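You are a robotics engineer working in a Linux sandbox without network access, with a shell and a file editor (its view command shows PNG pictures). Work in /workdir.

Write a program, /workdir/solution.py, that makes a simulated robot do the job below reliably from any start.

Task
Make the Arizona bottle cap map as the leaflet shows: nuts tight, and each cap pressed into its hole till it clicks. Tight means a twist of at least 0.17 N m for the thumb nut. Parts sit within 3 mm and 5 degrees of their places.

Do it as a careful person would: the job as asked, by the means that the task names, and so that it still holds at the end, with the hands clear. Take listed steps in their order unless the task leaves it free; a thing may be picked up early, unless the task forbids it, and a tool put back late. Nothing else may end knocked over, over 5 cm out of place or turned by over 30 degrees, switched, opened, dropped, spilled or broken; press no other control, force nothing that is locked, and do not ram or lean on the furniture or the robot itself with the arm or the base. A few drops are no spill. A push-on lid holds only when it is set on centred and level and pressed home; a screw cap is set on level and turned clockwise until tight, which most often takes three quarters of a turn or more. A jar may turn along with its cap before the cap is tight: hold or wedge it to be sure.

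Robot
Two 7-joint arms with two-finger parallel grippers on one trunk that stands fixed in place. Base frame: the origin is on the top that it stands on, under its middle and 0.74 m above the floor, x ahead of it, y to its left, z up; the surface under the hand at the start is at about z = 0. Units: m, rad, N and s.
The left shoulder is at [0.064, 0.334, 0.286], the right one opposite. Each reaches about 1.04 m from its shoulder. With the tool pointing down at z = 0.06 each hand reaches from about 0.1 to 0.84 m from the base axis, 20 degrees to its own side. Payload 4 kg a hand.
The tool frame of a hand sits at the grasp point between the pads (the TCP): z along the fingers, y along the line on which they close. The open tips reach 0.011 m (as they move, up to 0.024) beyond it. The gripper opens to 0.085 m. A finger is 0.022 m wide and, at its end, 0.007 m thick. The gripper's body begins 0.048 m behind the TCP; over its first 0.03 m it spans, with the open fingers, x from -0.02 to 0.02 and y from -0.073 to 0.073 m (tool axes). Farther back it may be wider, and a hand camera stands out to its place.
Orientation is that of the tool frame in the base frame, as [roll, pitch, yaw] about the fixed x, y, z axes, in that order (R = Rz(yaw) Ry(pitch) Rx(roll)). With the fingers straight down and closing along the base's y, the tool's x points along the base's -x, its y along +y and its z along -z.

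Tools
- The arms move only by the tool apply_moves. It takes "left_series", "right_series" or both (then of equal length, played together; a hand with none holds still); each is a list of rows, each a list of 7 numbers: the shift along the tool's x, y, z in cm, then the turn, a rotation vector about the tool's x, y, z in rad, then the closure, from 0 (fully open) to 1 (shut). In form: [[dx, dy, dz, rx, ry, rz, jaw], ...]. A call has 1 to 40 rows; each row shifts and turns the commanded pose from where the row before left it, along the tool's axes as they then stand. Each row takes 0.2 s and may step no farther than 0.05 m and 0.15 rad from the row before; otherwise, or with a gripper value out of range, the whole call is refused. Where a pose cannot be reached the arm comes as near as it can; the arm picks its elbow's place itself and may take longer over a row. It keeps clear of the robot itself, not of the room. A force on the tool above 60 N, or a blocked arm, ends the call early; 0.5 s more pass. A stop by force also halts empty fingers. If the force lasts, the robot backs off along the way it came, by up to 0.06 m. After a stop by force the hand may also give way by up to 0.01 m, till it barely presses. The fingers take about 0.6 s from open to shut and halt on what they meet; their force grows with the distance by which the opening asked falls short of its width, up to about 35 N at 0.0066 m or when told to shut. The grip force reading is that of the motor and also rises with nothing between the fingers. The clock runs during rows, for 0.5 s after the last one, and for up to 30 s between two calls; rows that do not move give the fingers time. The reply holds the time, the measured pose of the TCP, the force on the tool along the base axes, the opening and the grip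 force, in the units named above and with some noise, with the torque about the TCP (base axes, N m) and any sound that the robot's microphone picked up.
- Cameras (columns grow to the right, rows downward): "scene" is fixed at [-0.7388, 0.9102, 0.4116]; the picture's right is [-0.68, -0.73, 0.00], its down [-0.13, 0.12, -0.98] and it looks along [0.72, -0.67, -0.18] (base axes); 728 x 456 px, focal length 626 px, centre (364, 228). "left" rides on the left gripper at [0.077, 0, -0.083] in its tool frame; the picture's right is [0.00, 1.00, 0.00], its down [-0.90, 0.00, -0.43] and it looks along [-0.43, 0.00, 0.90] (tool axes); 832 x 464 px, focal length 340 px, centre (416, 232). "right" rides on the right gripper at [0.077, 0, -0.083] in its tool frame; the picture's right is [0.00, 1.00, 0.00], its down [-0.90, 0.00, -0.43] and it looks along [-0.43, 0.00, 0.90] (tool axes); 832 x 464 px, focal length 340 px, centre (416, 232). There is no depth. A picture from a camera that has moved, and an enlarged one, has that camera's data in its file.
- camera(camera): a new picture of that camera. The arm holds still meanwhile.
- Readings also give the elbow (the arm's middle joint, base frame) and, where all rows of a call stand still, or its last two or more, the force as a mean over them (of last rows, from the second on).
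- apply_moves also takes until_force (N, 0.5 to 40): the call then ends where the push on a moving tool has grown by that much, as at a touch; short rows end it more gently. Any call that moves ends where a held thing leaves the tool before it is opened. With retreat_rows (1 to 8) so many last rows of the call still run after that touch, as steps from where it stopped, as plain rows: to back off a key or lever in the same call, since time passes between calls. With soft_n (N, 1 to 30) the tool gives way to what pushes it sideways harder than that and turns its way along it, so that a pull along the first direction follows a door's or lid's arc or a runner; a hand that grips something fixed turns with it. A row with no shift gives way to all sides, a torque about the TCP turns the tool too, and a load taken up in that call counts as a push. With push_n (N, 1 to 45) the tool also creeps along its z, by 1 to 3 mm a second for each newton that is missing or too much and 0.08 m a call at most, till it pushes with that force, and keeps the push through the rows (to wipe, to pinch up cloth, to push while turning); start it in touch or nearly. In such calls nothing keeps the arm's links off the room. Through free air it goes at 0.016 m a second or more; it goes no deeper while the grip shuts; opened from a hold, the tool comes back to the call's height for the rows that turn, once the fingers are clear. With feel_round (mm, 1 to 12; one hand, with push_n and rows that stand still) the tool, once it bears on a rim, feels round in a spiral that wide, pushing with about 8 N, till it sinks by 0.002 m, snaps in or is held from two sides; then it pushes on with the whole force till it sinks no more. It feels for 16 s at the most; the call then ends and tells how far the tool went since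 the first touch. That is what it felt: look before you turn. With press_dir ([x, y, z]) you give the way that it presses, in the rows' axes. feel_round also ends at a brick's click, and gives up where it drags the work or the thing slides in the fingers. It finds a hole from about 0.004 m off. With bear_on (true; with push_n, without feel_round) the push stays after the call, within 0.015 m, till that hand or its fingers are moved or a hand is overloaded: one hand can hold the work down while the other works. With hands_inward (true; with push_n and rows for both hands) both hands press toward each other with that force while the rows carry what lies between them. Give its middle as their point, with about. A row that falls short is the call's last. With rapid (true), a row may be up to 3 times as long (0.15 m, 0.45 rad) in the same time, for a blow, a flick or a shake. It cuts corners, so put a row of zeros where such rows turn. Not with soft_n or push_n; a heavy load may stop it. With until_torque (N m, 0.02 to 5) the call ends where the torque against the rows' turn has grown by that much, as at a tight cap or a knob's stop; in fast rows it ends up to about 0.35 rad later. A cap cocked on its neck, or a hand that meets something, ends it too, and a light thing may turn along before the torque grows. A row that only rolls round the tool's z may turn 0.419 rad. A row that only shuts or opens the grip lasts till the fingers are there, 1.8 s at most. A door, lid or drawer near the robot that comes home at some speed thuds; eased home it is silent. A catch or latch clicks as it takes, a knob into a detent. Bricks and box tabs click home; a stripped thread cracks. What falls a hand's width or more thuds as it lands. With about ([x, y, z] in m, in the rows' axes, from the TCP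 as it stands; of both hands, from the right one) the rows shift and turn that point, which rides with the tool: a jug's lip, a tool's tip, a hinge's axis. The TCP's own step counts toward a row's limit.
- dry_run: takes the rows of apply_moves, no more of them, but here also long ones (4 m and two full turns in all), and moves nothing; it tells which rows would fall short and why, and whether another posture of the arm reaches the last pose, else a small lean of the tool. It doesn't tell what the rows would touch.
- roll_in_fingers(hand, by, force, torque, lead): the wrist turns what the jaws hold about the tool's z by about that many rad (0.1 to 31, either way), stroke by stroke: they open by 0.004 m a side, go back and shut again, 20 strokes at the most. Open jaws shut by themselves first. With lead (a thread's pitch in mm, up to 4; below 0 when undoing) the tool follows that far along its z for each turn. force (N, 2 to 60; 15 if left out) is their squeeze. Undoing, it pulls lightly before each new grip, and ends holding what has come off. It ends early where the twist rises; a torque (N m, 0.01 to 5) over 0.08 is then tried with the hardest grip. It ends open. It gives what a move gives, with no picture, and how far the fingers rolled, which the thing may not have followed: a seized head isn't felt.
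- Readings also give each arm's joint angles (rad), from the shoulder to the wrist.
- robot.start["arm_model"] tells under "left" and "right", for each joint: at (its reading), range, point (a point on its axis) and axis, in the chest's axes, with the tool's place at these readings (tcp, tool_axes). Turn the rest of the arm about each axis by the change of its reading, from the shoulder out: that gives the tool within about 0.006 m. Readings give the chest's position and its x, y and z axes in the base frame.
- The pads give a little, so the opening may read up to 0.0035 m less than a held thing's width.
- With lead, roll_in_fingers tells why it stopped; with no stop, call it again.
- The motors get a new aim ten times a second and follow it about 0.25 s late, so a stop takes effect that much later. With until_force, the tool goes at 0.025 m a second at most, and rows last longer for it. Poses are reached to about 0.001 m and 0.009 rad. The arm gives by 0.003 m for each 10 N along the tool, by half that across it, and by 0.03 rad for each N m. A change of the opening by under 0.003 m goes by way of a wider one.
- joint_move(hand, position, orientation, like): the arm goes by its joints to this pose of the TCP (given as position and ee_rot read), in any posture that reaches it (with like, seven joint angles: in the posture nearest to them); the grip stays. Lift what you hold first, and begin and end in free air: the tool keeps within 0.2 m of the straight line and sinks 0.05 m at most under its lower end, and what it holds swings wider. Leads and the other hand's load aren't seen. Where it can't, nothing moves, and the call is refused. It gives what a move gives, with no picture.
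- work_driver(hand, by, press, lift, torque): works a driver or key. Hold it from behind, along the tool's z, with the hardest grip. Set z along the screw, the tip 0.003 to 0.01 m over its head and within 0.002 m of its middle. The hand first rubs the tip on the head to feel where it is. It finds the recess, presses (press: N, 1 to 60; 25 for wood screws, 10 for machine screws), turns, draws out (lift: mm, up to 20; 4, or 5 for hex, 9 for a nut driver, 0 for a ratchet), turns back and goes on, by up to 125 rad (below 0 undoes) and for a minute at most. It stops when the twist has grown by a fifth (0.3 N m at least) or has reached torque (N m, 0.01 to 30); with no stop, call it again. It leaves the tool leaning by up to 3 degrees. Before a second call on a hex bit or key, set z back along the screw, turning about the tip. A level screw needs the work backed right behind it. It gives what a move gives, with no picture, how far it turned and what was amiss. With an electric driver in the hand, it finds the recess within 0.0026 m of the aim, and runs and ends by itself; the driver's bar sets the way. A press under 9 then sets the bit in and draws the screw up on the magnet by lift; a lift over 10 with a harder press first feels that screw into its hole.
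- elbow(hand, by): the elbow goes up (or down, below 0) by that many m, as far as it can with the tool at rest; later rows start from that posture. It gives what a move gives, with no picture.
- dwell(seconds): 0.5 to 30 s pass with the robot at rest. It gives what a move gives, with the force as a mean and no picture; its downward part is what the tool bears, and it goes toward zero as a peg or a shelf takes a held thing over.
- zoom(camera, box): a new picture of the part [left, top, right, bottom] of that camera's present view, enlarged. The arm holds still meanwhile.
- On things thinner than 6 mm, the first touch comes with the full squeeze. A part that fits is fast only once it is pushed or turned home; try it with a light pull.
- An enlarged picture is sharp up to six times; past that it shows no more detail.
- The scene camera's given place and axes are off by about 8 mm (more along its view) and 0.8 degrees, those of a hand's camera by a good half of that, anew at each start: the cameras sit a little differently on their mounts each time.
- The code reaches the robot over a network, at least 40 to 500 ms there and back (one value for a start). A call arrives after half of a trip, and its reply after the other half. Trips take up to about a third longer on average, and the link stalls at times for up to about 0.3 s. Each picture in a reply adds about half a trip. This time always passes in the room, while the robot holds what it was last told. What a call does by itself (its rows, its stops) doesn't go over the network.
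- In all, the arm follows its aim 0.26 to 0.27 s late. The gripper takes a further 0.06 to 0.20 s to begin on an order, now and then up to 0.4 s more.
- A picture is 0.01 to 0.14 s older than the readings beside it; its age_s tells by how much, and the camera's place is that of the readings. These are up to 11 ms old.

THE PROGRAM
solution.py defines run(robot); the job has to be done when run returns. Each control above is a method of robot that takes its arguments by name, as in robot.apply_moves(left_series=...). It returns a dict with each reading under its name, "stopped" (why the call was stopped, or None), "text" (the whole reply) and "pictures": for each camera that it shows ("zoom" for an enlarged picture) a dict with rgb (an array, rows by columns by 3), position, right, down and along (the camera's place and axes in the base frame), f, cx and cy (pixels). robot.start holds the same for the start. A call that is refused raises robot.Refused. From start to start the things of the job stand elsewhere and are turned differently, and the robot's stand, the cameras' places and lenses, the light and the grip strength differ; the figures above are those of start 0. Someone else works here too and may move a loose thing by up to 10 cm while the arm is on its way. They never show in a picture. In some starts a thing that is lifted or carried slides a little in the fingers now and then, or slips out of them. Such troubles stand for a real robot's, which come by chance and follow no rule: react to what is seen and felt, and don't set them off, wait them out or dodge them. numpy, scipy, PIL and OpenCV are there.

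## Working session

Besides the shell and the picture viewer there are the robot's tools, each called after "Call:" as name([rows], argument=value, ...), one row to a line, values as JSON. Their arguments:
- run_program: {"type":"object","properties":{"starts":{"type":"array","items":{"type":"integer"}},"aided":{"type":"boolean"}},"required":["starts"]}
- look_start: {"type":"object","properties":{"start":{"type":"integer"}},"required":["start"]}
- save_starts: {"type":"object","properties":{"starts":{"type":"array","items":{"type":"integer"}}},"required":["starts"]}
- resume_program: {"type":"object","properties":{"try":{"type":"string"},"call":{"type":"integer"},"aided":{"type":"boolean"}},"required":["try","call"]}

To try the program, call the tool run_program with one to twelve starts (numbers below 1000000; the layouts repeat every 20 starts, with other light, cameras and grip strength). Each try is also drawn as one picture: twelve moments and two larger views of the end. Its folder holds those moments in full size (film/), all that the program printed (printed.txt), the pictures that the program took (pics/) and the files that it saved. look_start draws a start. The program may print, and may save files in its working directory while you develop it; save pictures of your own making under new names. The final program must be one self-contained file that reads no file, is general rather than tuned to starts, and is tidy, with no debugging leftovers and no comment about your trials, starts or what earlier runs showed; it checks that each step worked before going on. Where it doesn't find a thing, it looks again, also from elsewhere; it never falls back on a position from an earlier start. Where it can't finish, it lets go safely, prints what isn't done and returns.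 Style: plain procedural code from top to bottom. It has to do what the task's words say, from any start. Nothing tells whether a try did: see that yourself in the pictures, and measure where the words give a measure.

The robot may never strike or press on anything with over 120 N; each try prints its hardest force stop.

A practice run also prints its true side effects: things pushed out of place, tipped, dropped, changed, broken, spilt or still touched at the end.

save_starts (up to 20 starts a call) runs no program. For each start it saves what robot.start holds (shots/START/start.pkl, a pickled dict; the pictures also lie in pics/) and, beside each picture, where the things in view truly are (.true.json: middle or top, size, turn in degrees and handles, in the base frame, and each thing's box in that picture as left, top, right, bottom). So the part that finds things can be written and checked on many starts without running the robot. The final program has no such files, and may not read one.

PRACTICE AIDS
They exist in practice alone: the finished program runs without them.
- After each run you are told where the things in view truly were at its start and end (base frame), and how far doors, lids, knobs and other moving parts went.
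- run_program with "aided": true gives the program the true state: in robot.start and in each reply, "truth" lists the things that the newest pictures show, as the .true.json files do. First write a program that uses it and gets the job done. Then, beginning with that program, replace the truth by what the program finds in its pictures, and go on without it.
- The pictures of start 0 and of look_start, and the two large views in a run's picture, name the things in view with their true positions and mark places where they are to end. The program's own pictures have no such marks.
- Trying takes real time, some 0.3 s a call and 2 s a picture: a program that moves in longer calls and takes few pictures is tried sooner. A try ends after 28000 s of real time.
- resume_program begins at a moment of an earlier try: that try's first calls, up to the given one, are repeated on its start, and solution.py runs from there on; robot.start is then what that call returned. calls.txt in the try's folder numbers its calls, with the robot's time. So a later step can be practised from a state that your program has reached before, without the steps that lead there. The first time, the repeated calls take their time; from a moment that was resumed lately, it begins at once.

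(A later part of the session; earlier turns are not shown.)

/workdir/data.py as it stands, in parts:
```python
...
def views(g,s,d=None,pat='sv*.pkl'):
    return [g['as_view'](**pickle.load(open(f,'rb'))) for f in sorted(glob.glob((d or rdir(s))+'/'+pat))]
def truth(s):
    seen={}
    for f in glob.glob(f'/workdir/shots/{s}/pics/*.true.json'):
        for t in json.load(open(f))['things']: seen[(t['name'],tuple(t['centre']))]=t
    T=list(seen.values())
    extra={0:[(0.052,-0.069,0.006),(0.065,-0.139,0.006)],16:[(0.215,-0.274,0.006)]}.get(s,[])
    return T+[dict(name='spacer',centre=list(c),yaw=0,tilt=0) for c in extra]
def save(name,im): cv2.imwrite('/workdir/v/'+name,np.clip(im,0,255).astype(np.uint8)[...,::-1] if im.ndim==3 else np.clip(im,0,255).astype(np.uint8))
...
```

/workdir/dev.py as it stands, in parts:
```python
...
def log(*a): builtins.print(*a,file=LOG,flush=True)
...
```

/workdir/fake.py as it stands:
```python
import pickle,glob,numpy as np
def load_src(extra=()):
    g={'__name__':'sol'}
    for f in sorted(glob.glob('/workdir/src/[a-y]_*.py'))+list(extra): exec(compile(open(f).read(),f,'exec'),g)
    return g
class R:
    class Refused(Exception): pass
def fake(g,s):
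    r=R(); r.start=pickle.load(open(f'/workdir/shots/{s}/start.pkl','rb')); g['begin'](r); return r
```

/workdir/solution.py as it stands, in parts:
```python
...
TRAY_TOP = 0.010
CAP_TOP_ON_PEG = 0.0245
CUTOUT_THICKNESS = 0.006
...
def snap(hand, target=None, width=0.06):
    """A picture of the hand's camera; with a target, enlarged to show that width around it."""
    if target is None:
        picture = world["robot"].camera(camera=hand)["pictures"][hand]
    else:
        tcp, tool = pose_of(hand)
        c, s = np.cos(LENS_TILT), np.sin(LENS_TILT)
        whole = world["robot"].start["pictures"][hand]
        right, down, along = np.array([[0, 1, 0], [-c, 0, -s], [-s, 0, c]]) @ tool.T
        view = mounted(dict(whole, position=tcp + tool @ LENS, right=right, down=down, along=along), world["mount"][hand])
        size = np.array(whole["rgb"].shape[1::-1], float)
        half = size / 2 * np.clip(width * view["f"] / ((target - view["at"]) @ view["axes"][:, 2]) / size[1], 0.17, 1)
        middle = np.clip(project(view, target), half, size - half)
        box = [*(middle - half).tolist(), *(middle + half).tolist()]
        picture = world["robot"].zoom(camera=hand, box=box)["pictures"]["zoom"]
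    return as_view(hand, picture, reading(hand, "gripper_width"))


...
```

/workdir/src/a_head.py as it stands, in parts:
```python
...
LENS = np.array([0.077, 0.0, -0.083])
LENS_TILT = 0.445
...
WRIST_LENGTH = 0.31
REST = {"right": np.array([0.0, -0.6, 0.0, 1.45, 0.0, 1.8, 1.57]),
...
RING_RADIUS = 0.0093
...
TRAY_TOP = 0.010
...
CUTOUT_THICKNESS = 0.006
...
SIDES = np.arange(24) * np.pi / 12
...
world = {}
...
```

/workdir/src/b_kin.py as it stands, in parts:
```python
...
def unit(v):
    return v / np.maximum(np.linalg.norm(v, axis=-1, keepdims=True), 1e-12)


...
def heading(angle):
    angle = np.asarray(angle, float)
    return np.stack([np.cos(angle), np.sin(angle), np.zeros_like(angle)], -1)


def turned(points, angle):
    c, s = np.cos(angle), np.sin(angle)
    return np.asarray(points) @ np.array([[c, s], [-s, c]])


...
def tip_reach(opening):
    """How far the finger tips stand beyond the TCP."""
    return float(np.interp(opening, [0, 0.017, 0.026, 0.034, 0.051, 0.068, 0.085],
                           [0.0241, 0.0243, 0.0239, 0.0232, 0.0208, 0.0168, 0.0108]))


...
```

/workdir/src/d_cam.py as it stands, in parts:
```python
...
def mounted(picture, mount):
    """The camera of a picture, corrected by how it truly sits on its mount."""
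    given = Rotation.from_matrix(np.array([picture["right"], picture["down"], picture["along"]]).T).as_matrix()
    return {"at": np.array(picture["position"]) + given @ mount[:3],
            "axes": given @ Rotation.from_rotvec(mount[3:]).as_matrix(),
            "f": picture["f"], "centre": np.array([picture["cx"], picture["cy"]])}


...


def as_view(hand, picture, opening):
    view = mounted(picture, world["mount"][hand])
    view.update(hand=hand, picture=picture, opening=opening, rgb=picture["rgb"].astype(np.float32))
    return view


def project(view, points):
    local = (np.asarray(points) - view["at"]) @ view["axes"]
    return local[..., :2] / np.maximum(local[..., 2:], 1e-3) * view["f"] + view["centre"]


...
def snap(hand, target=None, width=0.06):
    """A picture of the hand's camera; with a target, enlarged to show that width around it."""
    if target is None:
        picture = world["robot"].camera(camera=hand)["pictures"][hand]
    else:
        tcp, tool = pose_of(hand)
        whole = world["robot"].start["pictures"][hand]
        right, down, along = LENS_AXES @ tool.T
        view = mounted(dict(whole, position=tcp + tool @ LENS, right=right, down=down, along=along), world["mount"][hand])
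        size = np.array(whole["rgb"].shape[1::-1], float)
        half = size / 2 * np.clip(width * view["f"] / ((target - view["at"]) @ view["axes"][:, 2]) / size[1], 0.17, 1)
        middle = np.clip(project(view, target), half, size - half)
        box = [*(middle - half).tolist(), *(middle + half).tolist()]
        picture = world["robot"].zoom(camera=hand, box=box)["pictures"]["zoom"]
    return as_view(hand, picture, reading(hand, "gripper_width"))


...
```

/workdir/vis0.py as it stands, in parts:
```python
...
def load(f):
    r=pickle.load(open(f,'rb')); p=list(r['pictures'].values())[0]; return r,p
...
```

```bash
cd /workdir
cat > src/e_edges.py <<'E'
# ---------------------------------------------------------------- edges in pictures

def sample(view, points, image=None):
    pixels = (project(view, points) - 0.5).astype(np.float32)
    return cv2.remap(view["rgb"] if image is None else image, pixels[..., 0], pixels[..., 1], cv2.INTER_LINEAR)


def unblocked(view):
    """A mask of the pixels that the camera's own hand does not cover."""
    if "free" not in view:
        free = np.ones(view["rgb"].shape[:2], np.float32)
        tcp, tool = tool_of(view["picture"])
        tip, half = tip_reach(view["opening"]), view["opening"] / 2
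        for sign in (-1, 1):
            pad = [(x, sign * (half + y), tip + z) for x in (-0.012, 0.012)
                   for y, z in ((-0.0007, 0.001), (0.008, 0.001), (0.016, -0.007), (-0.0007, -0.04), (0.02, -0.04))]
            links = [(x, sign * y, z) for x in (-0.02, 0.02)
                     for y, z in ((half, tip - 0.038), (half + 0.03, tip - 0.034), (0.075, -0.05), (0.0, -0.05))]
            for corners in (pad, links):
                outline = project(view, tcp + np.array(corners) @ tool.T).clip(-9000, 9000).astype(np.int32)
                cv2.fillConvexPoly(free, cv2.convexHull(outline), 0)
        view["free"] = cv2.erode(free, np.ones((5, 5)), borderValue=0)
    return view["free"]


def in_sight(view, points):
    return sample(view, np.reshape(points, (-1, 1, 3)), unblocked(view)).reshape(np.shape(points)[:-1]) > 0.99


def level_grid(low, high, cell, z):
    """Points of a level plane, with x along the rows and y along the columns."""
    x, y = np.meshgrid(np.arange(low[0], high[0], cell), np.arange(low[1], high[1], cell), indexing="ij")
    return np.stack([x, y, np.full_like(x, z)], -1)


def edge_field(image, blur, faint):
    """Edge directions as doubled angles; of length 1 where the contrast is well above faint."""
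    image = cv2.GaussianBlur(np.log(image + 15), (0, 0), blur)
    slope = (np.gradient(image, axis=0) + 1j * np.gradient(image, axis=1)) * blur
    return ((slope ** 2).sum(-1) / ((np.abs(slope) ** 2).sum(-1) + faint ** 2)).astype(np.complex64)


def match(field, cells, normals):
    """How well an outline lies on edges, for each cell as its origin."""
    size = int(np.abs(cells).max()) + 2
    kernel = np.zeros((2 * size + 1, 2 * size + 1), np.complex64)
    rows, columns = np.round(cells + size).astype(int).T
    np.add.at(kernel, (rows, columns), (normals[:, 0] + 1j * normals[:, 1]) ** 2 / len(cells))
    return sum(cv2.filter2D(np.ascontiguousarray(part(field)), -1, np.ascontiguousarray(part(kernel)),
                            borderType=cv2.BORDER_CONSTANT) for part in (np.real, np.imag))


def peaks(score, apart, least):
    """Rows and columns of the local maxima, the best first."""
    found = np.argwhere((score >= cv2.dilate(score, np.ones((2 * apart + 1,) * 2))) & (score > least))
    return found[np.argsort(-score[tuple(found.T)])]


def circle(centre, radius, count):
    """Points and normals of a flat circle."""
    normals = heading(np.arange(count) * 2 * np.pi / count)[:, :2]
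    return centre + radius * normals, normals


def polygon(corners, spacing):
    """Points and normals along a flat, closed outline."""
    points, normals = [], []
    for a, b in zip(corners, np.roll(corners, -1, 0)):
        count = max(1, int(np.linalg.norm(b - a) / spacing))
        points.append(a + np.outer((np.arange(count) + 0.5) / count, b - a))
        normals.append(np.tile(turned(unit(b - a), np.pi / 2), (count, 1)))
    return np.vstack(points), np.vstack(normals)


def rectangle(half):
    return np.array([(-1, -1), (1, -1), (1, 1), (-1, 1)]) * half


E
cat > src/f_calib.py <<'E'
# ---------------------------------------------------------------- calibration

def ring_centre(view, whiteness, centre):
    """The middle of the ring printed on a level cap, or None where no clean ring shows."""
    _, normals = circle(0, 1, 40)
    offsets = np.linspace(-0.0024, 0.0024, 25)
    basis = np.column_stack([normals, np.ones(len(normals))])
    for _ in range(3):
        flat = centre[:2] + normals[:, None] * (RING_RADIUS + offsets)[:, None]
        across = sample(view, np.dstack([flat, np.full(flat.shape[:2], centre[2])]), whiteness)
        across = across - np.linspace(across[:, 0], across[:, -1], len(offsets)).T
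        across *= np.sign(across.sum())
        weight = np.maximum(across - 0.3 * across.max(1, keepdims=True), 1e-9)
        found = weight @ offsets / weight.sum(1)
        change = np.linalg.lstsq(basis, found, rcond=None)[0]
        centre = centre + [change[0], change[1], 0]
    clean = np.std(found - basis @ change) < 0.0003 and abs(change[2]) < 0.0009
    return centre if clean and in_sight(view, centre + 0.011 * heading(SIDES)).all() else None


def rings_in(view):
    """The rings of the caps that stand on their pegs."""
    cell = 0.0008
    grid = level_grid((0.05, -0.6), (0.65, 0.15), cell, CAP_TOP_ON_PEG)
    whiteness = view["rgb"].min(-1)
    off = np.linalg.norm(np.mgrid[-14:15, -14:15], axis=0) * cell - RING_RADIUS
    kernel = (1 - (off / 0.001) ** 2) * np.exp(-(off / 0.001) ** 2 / 2)
    flat = sample(view, grid, whiteness)
    inside = (np.abs(off) < 0.0022).astype(np.float32)
    kernel = ((kernel - np.average(kernel, weights=inside)) * inside).astype(np.float32)
    mean, square = (cv2.filter2D(image, -1, inside / inside.sum()) for image in (flat, flat ** 2))
    score = cv2.filter2D(flat, -1, kernel) / np.sqrt((np.abs(square - mean ** 2) + 4) * inside.sum() * (kernel ** 2).sum())
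    found = [ring_centre(view, whiteness, grid[tuple(at)]) for at in peaks(np.abs(score), 18, 0.35)[:25]]
    return np.array([centre for centre in found if centre is not None]).reshape(-1, 3)


def fit_mount(hand, views):
    """Find how the camera sits on the hand, from the same rings seen from several sides."""
    for _ in range(2):
        places, seen = [], []
        for view in views:
            view.update(mounted(view["picture"], world["mount"][hand]))
            for centre in rings_in(view):
                known = [i for i, place in enumerate(places) if np.linalg.norm(place - centre) < 0.03]
                seen.append((view["picture"], known[0] if known else len(places), project(view, centre)))
                places += [] if known else [centre]

        def misses(x):
            cameras = {id(view["picture"]): mounted(view["picture"], x[:6]) for view in views}
            rings = np.column_stack([x[6:].reshape(-1, 2), np.full(len(places), CAP_TOP_ON_PEG)])
            return np.concatenate([project(cameras[id(picture)], rings[i]) - pixel for picture, i, pixel in seen]
                                  + [x[:6] / [0.03, 0.03, 0.03, 0.06, 0.06, 0.06]])

        if len(seen) - len(places) < 8:
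            return False
        fit = least_squares(misses, [*world["mount"][hand], *np.array(places)[:, :2].ravel()],
                            loss="soft_l1", f_scale=0.2, x_scale=0.001)
        world["mount"][hand] = fit.x[:6]
    for view in views:
        view.update(mounted(view["picture"], fit.x[:6]))
        view.pop("free", None)
    return np.median(np.abs(fit.fun)) < 0.3


E
python3 - <<'E'
p='/workdir/src/d_cam.py';s=open(p).read()
s=s.replace('''def as_view(''','''def tool_of(picture):
    """The pose of the tool when its camera took a picture."""
    tool = np.array([picture["right"], picture["down"], picture["along"]]).T @ LENS_AXES
    return np.array(picture["position"]) - tool @ LENS, tool


def as_view(''')
s=s.replace('''        c, s = np.cos(LENS_TILT), np.sin(LENS_TILT)
''','').replace("np.array([[0, 1, 0], [-c, 0, -s], [-s, 0, c]]) @ tool.T","LENS_AXES @ tool.T")
open(p,'w').write(s)
p='/workdir/src/a_head.py';s=open(p).read()
s=s.replace('LENS_TILT = 0.445\n','''LENS_TILT = 0.445
LENS_AXES = np.array([[0, 1, 0], [-np.cos(LENS_TILT), 0, -np.sin(LENS_TILT)], [-np.sin(LENS_TILT), 0, np.cos(LENS_TILT)]])
''').replace('CAP_TOP_ON_PEG = 0.0245','CAP_TOP_ON_PEG = 0.0243')
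open(p,'w').write(s)
E
cat > t5.py <<'E'
from data import *
import time
g=load_src();ims=[]
for s in range(20):
    fake(g,s);V=views(g,s);t0=time.time()
    n=[len(g['rings_in'](v)) for v in V]
    ok=[g['fit_mount'](h,[v for v in V if v['hand']==h]) for h in g['HANDS']]
    wc=np.array([t for t in truth(s) if 'white' in t['name']][0]['centre'][:2])
    e=[]
    for v in V:
        r=g['rings_in'](v)[:,:2]-wc; r-=np.round(r/[0.064,0.062])*[0.064,0.062]; e.append(np.round(np.median(r,0)*1000,1).tolist() if len(r) else None)
    print(s,n,ok,e,'%.1fs'%(time.time()-t0))
    if s in(0,10): ims.append(V[2]['rgb']*(0.5+0.5*g['unblocked'](V[2]))[...,None]+60*(1-g['unblocked'](V[2]))[...,None])
for n in('car1','cai0'):
    fake(g,5);g['world']['mount']['left']=np.load('x5L.npy')[:6];v=g['as_view'](**pickle.load(open(f'runs/021_start5/{n}.pkl','rb')));ims.append(v['rgb']+60*(1-g['unblocked'](v))[...,None])
save('a.png',cv2.resize(grid(ims,2),None,fx=0.6,fy=0.6))
E
python3 t5.py
```

```text
0 [9, 12, 10, 13, 16] [np.True_, np.True_] [[0.0, -0.6], [-0.1, -0.7], [-0.6, -1.5], [-0.2, -1.1], [-0.1, -0.6]] 3.2s
1 [9, 13, 11, 11, 13] [np.True_, np.True_] [[0.6, 0.6], [0.7, 0.7], [0.5, 0.3], [0.7, 0.4], [0.7, 0.7]] 2.7s
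2 [8, 14, 14, 13, 14] [np.True_, np.True_] [[0.9, 0.0], [1.1, 0.1], [-1.0, -0.2], [-0.9, -0.4], [1.1, 0.1]] 2.8s
3 [9, 13, 12, 12, 11] [np.True_, np.True_] [[0.2, 0.1], [0.3, 0.1], [0.8, -0.0], [0.5, 0.1], [0.3, 0.2]] 2.8s
4 [9, 12, 11, 11, 11] [np.True_, np.True_] [[-0.3, -0.4], [-0.2, -0.3], [-0.5, -0.4], [-0.7, -0.0], [-0.3, -0.3]] 2.8s
5 [10, 12, 10, 13, 13] [np.True_, np.True_] [[0.5, 0.3], [0.5, 0.3], [0.4, 0.7], [0.4, 0.7], [0.5, 0.3]] 2.8s
6 [5, 12, 13, 12, 15] [np.True_, np.True_] [[0.7, -0.1], [0.8, -0.1], [-0.6, 2.1], [-0.8, 0.9], [0.8, -0.2]] 2.8s
7 [9, 14, 12, 15, 17] [np.True_, np.True_] [[0.2, 0.1], [0.2, 0.2], [-0.2, 0.8], [-0.0, 0.6], [0.3, 0.2]] 2.9s
8 [9, 12, 11, 13, 14] [np.True_, np.True_] [[-0.7, -0.4], [-0.8, -0.3], [-0.4, -0.2], [-0.7, -0.3], [-0.9, -0.3]] 2.7s
9 [10, 13, 10, 12, 18] [np.True_, np.True_] [[0.2, -1.3], [0.4, -1.4], [-1.1, -1.3], [-1.2, -1.3], [0.3, -1.3]] 2.9s
10 [10, 12, 13, 12, 12] [np.True_, np.True_] [[-0.1, 0.1], [-0.1, 0.1], [0.1, -0.1], [-0.3, -0.4], [-0.1, 0.2]] 2.8s
11 [8, 13, 13, 14, 12] [np.True_, np.True_] [[-0.8, -0.7], [-0.9, -0.7], [-1.2, -0.7], [-1.0, -0.5], [-0.8, -0.7]] 2.8s
12 [6, 12, 11, 13, 15] [np.True_, np.True_] [[0.9, 0.2], [1.0, 0.3], [0.7, 0.1], [0.5, 0.0], [1.2, 0.3]] 2.7s
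13 [9, 12, 12, 12, 13] [np.True_, np.True_] [[0.3, 0.2], [0.4, 0.3], [0.4, 0.5], [0.3, 0.4], [0.4, 0.2]] 2.6s
14 [8, 14, 13, 13, 15] [np.True_, np.True_] [[-0.2, -0.2], [-0.2, -0.1], [-0.3, 0.0], [-0.2, 0.4], [-0.1, -0.1]] 2.6s
15 [6, 12, 13, 12, 16] [np.True_, np.True_] [[0.4, 0.2], [0.4, 0.4], [0.1, 0.1], [0.2, -0.4], [0.5, 0.5]] 2.7s
16 [11, 13, 14, 15, 9] [np.True_, np.True_] [[0.4, 0.1], [0.4, 0.1], [0.2, -2.5], [0.1, -1.5], [0.4, 0.1]] 2.5s
17 [8, 14, 13, 15, 14] [np.True_, np.True_] [[-0.5, -0.5], [-0.5, -0.4], [-1.6, -0.5], [-1.5, -1.9], [-0.5, -0.4]] 2.5s
18 [9, 14, 11, 13, 11] [np.True_, np.True_] [[-0.2, -0.1], [-0.2, -0.1], [-0.3, 0.3], [-0.6, 0.0], [-0.3, -0.1]] 2.4s
19 [9, 12, 11, 11, 12] [np.True_, np.True_] [[1.2, -0.1], [1.3, -0.2], [0.6, 1.7], [0.1, 1.1], [1.3, -0.2]] 2.4s
```

View /workdir/v/a.png

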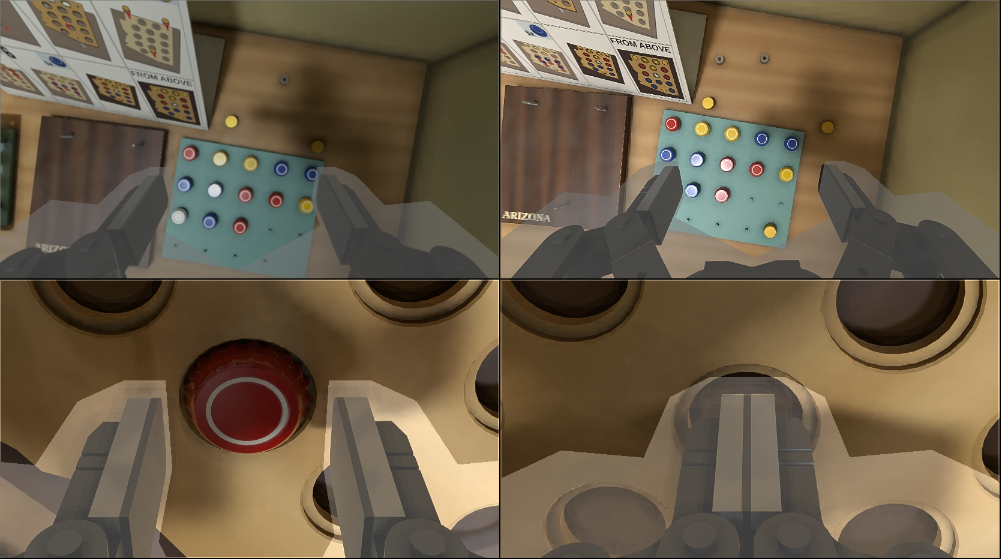

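```bash
cd /workdir && ls && wc -l src/*.py && cat mk.sh
```

```text
__pycache__
cal1.py
cal2.py
data.py
dev.py
e1.py
e2.py
e3.py
e4.py
e5.py
e6.py
e7.py
e8.py
e8lib.py
fake.py
lg.sh
lib0.py
m1.py
m2.py
m3.py
m4.py
mk.sh
mont.py
pics
runs
sh.py
shots
solution.py
src
st5.py
start0
summ.py
t1.py
t2.py
t3.py
t4.py
t5.py
v
vis0.py
x5L.npy
   56 src/a_head.py
  200 src/b_kin.py
  119 src/c_move.py
   62 src/d_cam.py
   78 src/e_edges.py
   64 src/f_calib.py
   58 src/k_plan.py
   16 src/y_begin.py
  653 total
#!/bin/bash
cd /workdir; cat src/[a-y]_*.py "${@:-src/z_main.py}" > solution.py; python3 -m py_compile solution.py
```

```bash
cd /workdir && cat src/a_head.py src/b_kin.py src/c_move.py
```

```text
"""Assemble the Arizona bottle cap map: spacers, cutout, thumb nuts, then the caps."""
import cv2
import numpy as np
from scipy.optimize import least_squares
from scipy.spatial.transform import Rotation

HANDS = ("right", "left")
UP = np.array([0.0, 0.0, 1.0])

# The hand.
FULL_OPEN = 0.085
LENS = np.array([0.077, 0.0, -0.083])
LENS_TILT = 0.445
LENS_AXES = np.array([[0, 1, 0], [-np.cos(LENS_TILT), 0, -np.sin(LENS_TILT)], [-np.sin(LENS_TILT), 0, np.cos(LENS_TILT)]])
WRIST_LENGTH = 0.31
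REST = {"right": np.array([0.0, -0.6, 0.0, 1.45, 0.0, 1.8, 1.57]),
        "left": np.array([-0.25, -0.6, 0.0, 1.45, 0.0, 1.8, 1.57])}

# The kit. Places on the map are (east, north) from the middle of the cutout.
SIZE = {"spacer": (0.009, 0.012), "nut": (0.0125, 0.015), "cap": (0.0155, 0.0063)}
RING_RADIUS = 0.0093
PLAQUE_HALF = np.array([0.125, 0.140])
PLAQUE_TOP = 0.020
STUD_TOP = 0.047
TRAY_TOP = 0.010
CAP_TOP_ON_PEG = 0.0243
CUTOUT_THICKNESS = 0.006
CUTOUT_TOP_ON_REST = 0.044
MAP_TOP = PLAQUE_TOP + SIZE["spacer"][1] + CUTOUT_THICKNESS
STUDS = np.array([(-56.1, 101.0), (82.8, 101.0), (21.9, -96.0)]) / 1000
HOLES = np.array([(-13.05, 96.6), (39.8, 96.7), (-40.05, 55.8), (13.4, 55.85), (66.8, 55.85),
                  (-40.0, 8.95), (13.4, 9.0), (66.85, 9.05), (-40.1, -35.9), (13.35, -35.9),
                  (66.85, -35.9), (-24.1, -75.9), (69.0, -86.0)]) / 1000
HOLE_COLOURS = ("yellow", "yellow", "red", "yellow", "red", "red", "white", "red",
                "blue", "blue", "blue", "blue", "blue")
OUTLINE = np.array([(-74.5, 120), (101, 120), (101, -120), (30.2, -120), (-101, -71), (-98.2, -61.2),
                    (-91, -59.7), (-89.1, -52), (-97.1, -47), (-98.1, -33.2), (-91.1, -24), (-88.1, -4.1),
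                    (-78.4, 5.1), (-86.9, 13.9), (-95.1, 30.5), (-94.2, 38.7), (-97, 56.9), (-98.9, 81.2),
                    (-86.9, 82.8), (-80.9, 78.4), (-74.5, 86)]) / 1000
LEAFLET_HEIGHT = 0.265
LEAFLET_LEAN = 0.155
LEAFLET_DEPTH = 0.195

# How the parts are handled.
HOVER = 0.06
SIDES = np.arange(24) * np.pi / 12
LEANS = np.radians([0, -8, 8, -15, 15, -22, 22, -30, 30, 40, 50, 60])
GRIP_DEPTH = {"spacer": 0.0035, "nut": 0.003, "cap": 0.0055}

world = {}


class Trouble(Exception):
    """A step that could not be done."""


# ---------------------------------------------------------------- geometry

def unit(v):
    return v / np.maximum(np.linalg.norm(v, axis=-1, keepdims=True), 1e-12)


def wrap(angle):
    return (angle + np.pi) % (2 * np.pi) - np.pi


def heading(angle):
    angle = np.asarray(angle, float)
    return np.stack([np.cos(angle), np.sin(angle), np.zeros_like(angle)], -1)


def turned(points, angle):
    c, s = np.cos(angle), np.sin(angle)
    return np.asarray(points) @ np.array([[c, s], [-s, c]])


def placed(pose, points, z=None):
    """Points of a flat thing with pose (x, y, yaw), in the base frame."""
    flat = turned(points, pose[2]) + pose[:2]
    return flat if z is None else np.concatenate([flat, np.full(flat.shape[:-1] + (1,), z)], -1)


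def tool_axes(side, lean=0.0):
    """Fingers down with the camera toward azimuth side, leaned about the closing line."""
    side, lean = np.broadcast_arrays(np.asarray(side, float), np.asarray(lean, float))
    out = heading(side)
    c, s = np.cos(lean)[..., None], np.sin(lean)[..., None]
    return np.stack([c * out + s * UP, heading(side - np.pi / 2), s * out - c * UP], -1)


def tip_reach(opening):
    """How far the finger tips stand beyond the TCP."""
    return float(np.interp(opening, [0, 0.017, 0.026, 0.034, 0.051, 0.068, 0.085],
                           [0.0241, 0.0243, 0.0239, 0.0232, 0.0208, 0.0168, 0.0108]))


# ---------------------------------------------------------------- arm model

def forward(hand, joints):
    """Joint points, joint axes, TCP and tool axes for an array of postures."""
    model = world["robot"].start["arm_model"][hand]
    joints = np.atleast_2d(joints)
    turn = np.tile(np.eye(3), (len(joints), 1, 1))
    shift = np.tile(np.array(world["robot"].start["chest position"], float), (len(joints), 1))
    points, axes = [], []
    for i in range(7):
        point, axis = np.array(model["point"][i]), unit(np.array(model["axis"][i]))
        points.append(turn @ point + shift)
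        axes.append(turn @ axis)
        step = Rotation.from_rotvec(np.outer(joints[:, i] - model["at"][i], axis)).as_matrix()
        turn = turn @ step
        shift = points[-1] - turn @ point
    tool = Rotation.from_matrix(np.array(model["tool_axes"]).T).as_matrix()
    return np.stack(points, 1), np.stack(axes, 1), turn @ np.array(model["tcp"]) + shift, turn @ tool


def postures(hand, tcp, tool, swing):
    """Elbow-up postures for tool poses, with the third joint at swing, and how well each suits the arm."""
    points, axes, _, _ = forward(hand, np.zeros(7))
    reach = tcp - WRIST_LENGTH * tool[:, :, 2] - points[0, 1]
    ahead = np.cross(axes[0, 1], UP)
    joints = np.tile([0.0, 0.5, 0.0, 1.7, 0.0, 0.9, 0.0], (len(tcp), 1))
    joints[:, 0] = np.sign(axes[0, 0, 2]) * wrap(np.arctan2(reach[:, 1], reach[:, 0]) - np.arctan2(ahead[1], ahead[0]))
    joints[:, 2] = swing
    _, axes, _, now = forward(hand, joints)
    roll = np.arctan2((tool[:, :, 0] * now[:, :, 1]).sum(1), (tool[:, :, 0] * now[:, :, 0]).sum(1))
    joints[:, 6] = roll * np.sign((axes[:, 6] * now[:, :, 2]).sum(1))
    free = [0, 1, 3, 4, 5, 6]
    for _ in range(22):
        points, axes, at, now = forward(hand, joints)
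        error = np.hstack([tcp - at, 0.25 * Rotation.from_matrix(tool @ now.transpose(0, 2, 1)).as_rotvec()])
        slope = np.concatenate([np.cross(axes, at[:, None] - points), 0.25 * axes], 2)[:, free]
        step = np.linalg.solve(slope @ slope.transpose(0, 2, 1) + 1e-4 * np.eye(6), slope @ error[..., None])[..., 0]
        joints[:, free] += step / np.maximum(1, np.abs(step).max(1, keepdims=True) / 0.4)
    joints = wrap(joints)
    limits = np.array(world["robot"].start["arm_model"][hand]["range"])
    spare = np.minimum(joints - limits[:, 0], limits[:, 1] - joints) - [0.1, 0.1, 0.1, 0.05, 0.15, 0.08, 0.15]
    good = (np.linalg.norm(error, axis=1) < 0.001) & (spare.min(1) > 0) & (joints[:, 3] > 0.35)
    awkward = (np.maximum(0, 0.25 - spare).sum(1) * 2 + 2 * np.maximum(0, 0.5 - np.abs(joints[:, 5]))
               + np.maximum(0, 0.8 - joints[:, 3]) + 0.4 * np.abs(joints[:, 2]) + 0.15 * np.abs(joints[:, 4]))
    return joints, np.where(good, awkward, np.inf)


def hand_balls(opening):
    """Balls (x, y, z, radius) in the tool frame that cover the hand above its finger pads."""
    balls = [(0, 0, z, 0.040) for z in (-0.115, -0.15, -0.19, -0.23)]
    balls += [(0, 0, -0.07, 0.028), (-0.036, 0, -0.092, 0.024), (-0.036, 0, -0.112, 0.024),
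              (0.082, 0, -0.100, 0.022), (0.05, 0, -0.118, 0.012)]
    balls += [(0.058, y, -0.152, 0.024) for y in (-0.028, 0, 0.028)]
    knuckle = tip_reach(opening) - 0.048
    for sign in (-1, 1):
        balls += [(0, sign * (opening / 2 + 0.014), knuckle, 0.019),
                  (0, sign * (0.034 + opening / 4), knuckle - 0.024, 0.020),
                  (0, sign * (0.046 + opening / 8), knuckle - 0.048, 0.020)]
    return np.array(balls, float)


def finger_balls(opening):
    """Balls in the tool frame that cover the two fingers."""
    tip = tip_reach(opening)
    rows = [(0.0035, 0.0035, 0.0036), (0.006, 0.013, 0.006), (0.007, 0.026, 0.008)]
    return np.array([(x * (0.011 - radius), sign * (opening / 2 + out), tip - back, radius)
                     for sign in (-1, 1) for out, back, radius in rows for x in (-1, 0, 1)])


def carried(balls, tcp, tool):
    """Centres of tool-frame balls for an array of tool poses."""
    return tcp[:, None] + balls[:, :3] @ tool.transpose(0, 2, 1)


def arm_balls(hand, joints):
    """Centres and radii of balls over the links from the upper arm to the wrist, with the tool pose."""
    points, _, tcp, tool = forward(hand, joints)
    shoulder, elbow, wrist = points[:, 1], points[:, 3], points[:, 5]
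    centres = [shoulder + t * (elbow - shoulder) for t in (0.2, 0.4, 0.6, 0.8, 1)]
    centres += [elbow + t * (wrist - elbow) for t in (0.25, 0.5, 0.75, 1)] + [wrist + 0.045 * tool[:, :, 2]]
    radii = [0.062, 0.056, 0.056, 0.062, 0.072, 0.06, 0.05, 0.05, 0.058, 0.05]
    return np.stack(centres, 1), np.array(radii), tcp, tool


# ---------------------------------------------------------------- clearance

def from_segment(points, a, b):
    a, b = np.array(a, float), np.array(b, float)
    t = np.clip((points - a) @ (b - a) / ((b - a) @ (b - a)), 0, 1)
    return np.linalg.norm(points - a - t[..., None] * (b - a), axis=-1)


def outside(*gaps):
    gaps = np.stack(np.broadcast_arrays(*gaps))
    return np.linalg.norm(np.maximum(gaps, 0), axis=0) + np.minimum(gaps.max(0), 0)


def from_block(points, pose, half, top):
    local = np.abs(turned(points[..., :2] - pose[:2], -pose[2])) - half
    return outside(local[..., 0], local[..., 1], points[..., 2] - top)


def from_post(points, at, radius, top):
    return outside(np.linalg.norm(points[..., :2] - at[:2], axis=-1) - radius, points[..., 2] - top)


def from_room(points):
    """Distance from the walls, the leaflet and the robot's mast."""
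    x, y, z = points[..., 0], points[..., 1], points[..., 2]
    foot, half = world["leaflet"]
    local = turned(points[..., :2] - foot[:2], -foot[2])
    face = (z * LEAFLET_LEAN - local[..., 0] * LEAFLET_HEIGHT) / np.hypot(LEAFLET_LEAN, LEAFLET_HEIGHT)
    wedge = np.maximum.reduce([face, z - LEAFLET_HEIGHT, local[..., 0] - LEAFLET_DEPTH])
    return np.minimum.reduce([
        world["back wall"] - x, y - world["side wall"], outside(wedge, np.abs(local[..., 1]) - half),
        from_segment(points, (-0.012, 0, 0.1), (-0.19, 0, 0.8)) - 0.024,
        from_block(points, np.array([-0.025, 0, 0]), np.array([0.1, 0.035]), 0.125),
        from_post(points, np.zeros(2), 0.05, 0.08)])


def from_kit(points, but=None):
    """Distance from the table and what lies on it, leaving out one part."""
    gaps = [points[..., 2]]
    gaps += [from_block(points, *block) for block in world["blocks"].values()]
    gaps += [from_post(points, *post) for posts in world["posts"].values() for post in posts]
    for part in world["loose"]:
        if part is not but:
            radius, height = SIZE[part["kind"]]
            lying = np.sqrt(max(0, 1 - part["axis"][2] ** 2))
            top = part["centre"][2] + radius * lying + height / 2 * abs(part["axis"][2])
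            gaps.append(from_post(points, part["centre"], radius + 0.003 * lying, top))
    return np.minimum.reduce(gaps)


def clearance(hand, joints, opening, other_joints):
    """For each posture, the least gap between the arm, fingers aside, and everything else."""
    links, link_radii, tcp, tool = arm_balls(hand, joints)
    balls = hand_balls(opening)
    centres = np.concatenate([links, carried(balls, tcp, tool)], 1)
    radii = np.concatenate([link_radii, balls[:, 3]])
    gaps = from_room(centres)
    gaps[:, len(link_radii):] = np.minimum(gaps[:, len(link_radii):], from_kit(centres[:, len(link_radii):]) + 0.006)
    theirs, their_radii, their_tcp, their_tool = arm_balls(other_hand(hand), other_joints)
    their_hand = their_tcp[0] - np.outer([0.0, 0.08, 0.15, 0.22], their_tool[0, :, 2])
    for centre, radius in zip([*theirs[0], *their_hand], [*their_radii, 0.06, 0.1, 0.085, 0.045]):
        gaps = np.minimum(gaps, np.linalg.norm(centres - centre, axis=-1) - radius - 0.01)
    for name in HANDS:
        base = world["bases"][name]
        column = np.minimum(from_post(centres, base, 0.05, 0.28),
                            np.linalg.norm(centres - [*base, 0.285], axis=-1) - 0.075)
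        first = 7 if name == hand else 0
        gaps[:, first:] = np.minimum(gaps, column)[:, first:]
    return (gaps - radii).min(1)


def finger_clearance(tcp, tool, balls, but=None):
    centres = carried(balls, tcp, tool)
    return (np.minimum(from_room(centres), from_kit(centres, but)) - balls[:, 3]).min(1)


# ---------------------------------------------------------------- moving

def other_hand(hand):
    return HANDS[1 - HANDS.index(hand)]


def reading(hand, name):
    return world["reply"][hand + "_" + name]


def joints_of(hand):
    return np.array(reading(hand, "joint angles"), float)


def pose_of(hand):
    return np.array(reading(hand, "position")), Rotation.from_euler("xyz", reading(hand, "ee_rot")).as_matrix()


def call(control, **arguments):
    """Use a control that moves, and keep its readings."""
    try:
        world["reply"] = getattr(world["robot"], control)(**arguments)
    except world["robot"].Refused as refusal:
        raise Trouble(f"{control} was refused: {refusal}") from None
    return world["reply"]


def play(hand, steps, **options):
    """Run rows of (shift in m, turn in rad), both in the tool's axes, at the present grip."""
    closure = float(np.clip(1 - world["asked opening"][hand] / FULL_OPEN, 0, 1))
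    rows = [[*(100 * float(v) for v in step[:3]), *(float(v) for v in step[3:]), closure] for step in steps]
    return call("apply_moves", **{hand + "_series": rows}, **options)


def set_jaws(hand, opening):
    world["asked opening"][hand] = opening
    return play(hand, np.zeros((1, 6)))


def slide(hand, tcp, tool=None, step=0.03, **options):
    """Move the tool along a straight line."""
    at, axes = pose_of(hand)
    turn = np.zeros(3) if tool is None else Rotation.from_matrix(axes.T @ tool).as_rotvec()
    count = int(np.clip(np.ceil(max(np.linalg.norm(tcp - at) / step, np.linalg.norm(turn) / 0.12)), 1, 40))
    steps = []
    for _ in range(count):
        steps.append([*(axes.T @ (tcp - at) / count), *(turn / count)])
        axes = axes @ Rotation.from_rotvec(turn / count).as_matrix()
    return play(hand, steps, **options)


def settle(hand, tcp, tool):
    """Slide to a pose, and correct what the arm leaves over."""
    for _ in range(4):
        if slide(hand, tcp, tool)["stopped"]:
            raise Trouble(f"the {hand} hand met something")
        at, axes = pose_of(hand)
        if np.linalg.norm(at - tcp) < 0.0004 and Rotation.from_matrix(axes.T @ tool).magnitude() < 0.005:
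            return


def way_is_free(hand, start, goal, load):
    """Whether the joints can go straight from one posture to the other."""
    t = np.linspace(0, 1, 8 + int(16 * np.abs(goal - start).max()))[:, None]
    joints = start + t * (goal - start)
    _, _, tcp, tool = forward(hand, joints)
    opening = reading(hand, "gripper_width")
    gaps = np.minimum(clearance(hand, joints, opening, joints_of(other_hand(hand))),
                      finger_clearance(tcp, tool, np.vstack([finger_balls(opening), *load])))
    wanted = np.interp(t[:, 0], [0, 0.3, 0.7, 1], [min(gaps[0], 0.018), 0.018, 0.018, min(gaps[-1], 0.018)]) - 0.004
    stray = from_segment(tcp, tcp[0], tcp[-1] + 1e-6).max()
    return (gaps >= wanted).all() and stray < 0.17 and tcp[:, 2].min() > min(tcp[0, 2], tcp[-1, 2]) - 0.035


def route(hand, goal, load):
    """Postures that lead to the goal, by way of one or two others where the straight way is not free."""
    start = joints_of(hand)
    if way_is_free(hand, start, goal, load):
        return [goal]
    random = np.random.default_rng(0)
    vias = start + np.clip(random.uniform(-0.3, 1.3, (300, 1)), 0, 1) * (goal - start)
    change = random.uniform([-0.7, -0.7, -0.2, -0.7, 0, 0, 0], [0.7, 0.15, 0.2, 0.5, 0, 0, 0], (300, 7))
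    change[:, 5] = -change[:, 1] - change[:, 3]
    vias += change * random.uniform(0.1, 1, (300, 1))
    limits = np.array(world["robot"].start["arm_model"][hand]["range"])
    vias = vias[((vias > limits[:, 0] + 0.05) & (vias < limits[:, 1] - 0.05)).all(1) & (vias[:, 3] > 0.35)]
    vias = vias[clearance(hand, vias, reading(hand, "gripper_width"), joints_of(other_hand(hand))) > 0.025]
    vias = vias[np.argsort(np.linalg.norm(vias - start, axis=1) + np.linalg.norm(vias - goal, axis=1))]
    firsts, lasts = [], []
    for via in vias:
        first, last = way_is_free(hand, start, via, load), way_is_free(hand, via, goal, load)
        if first and last:
            return [via, goal]
        firsts += [via] * int(first)
        lasts += [via] * int(last)
    for first in firsts[::max(1, len(firsts) // 20)]:
        for last in lasts[::max(1, len(lasts) // 20)]:
            if way_is_free(hand, first, last, load):
                return [first, last, goal]
    raise Trouble(f"no free way for the {hand} arm")


def travel(hand, goal, load=()):
    """Go to a posture by the joints, clear of everything known."""
    for posture in route(hand, goal, load):
        _, _, tcp, tool = forward(hand, posture)
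        reply = call("joint_move", hand=hand, position=tcp[0].tolist(), like=posture.tolist(),
                     orientation=Rotation.from_matrix(tool[0]).as_euler("xyz").tolist())
        if reply["stopped"] or np.linalg.norm(pose_of(hand)[0] - tcp[0]) > 0.02:
            raise Trouble(f"the {hand} arm was stopped on its way: {reply['stopped']}")


def make_room(hand):
    """Take the other arm out of the way of this one."""
    other = other_hand(hand)
    if np.abs(joints_of(other) - REST[other]).max() > 0.3:
        travel(other, REST[other])
```

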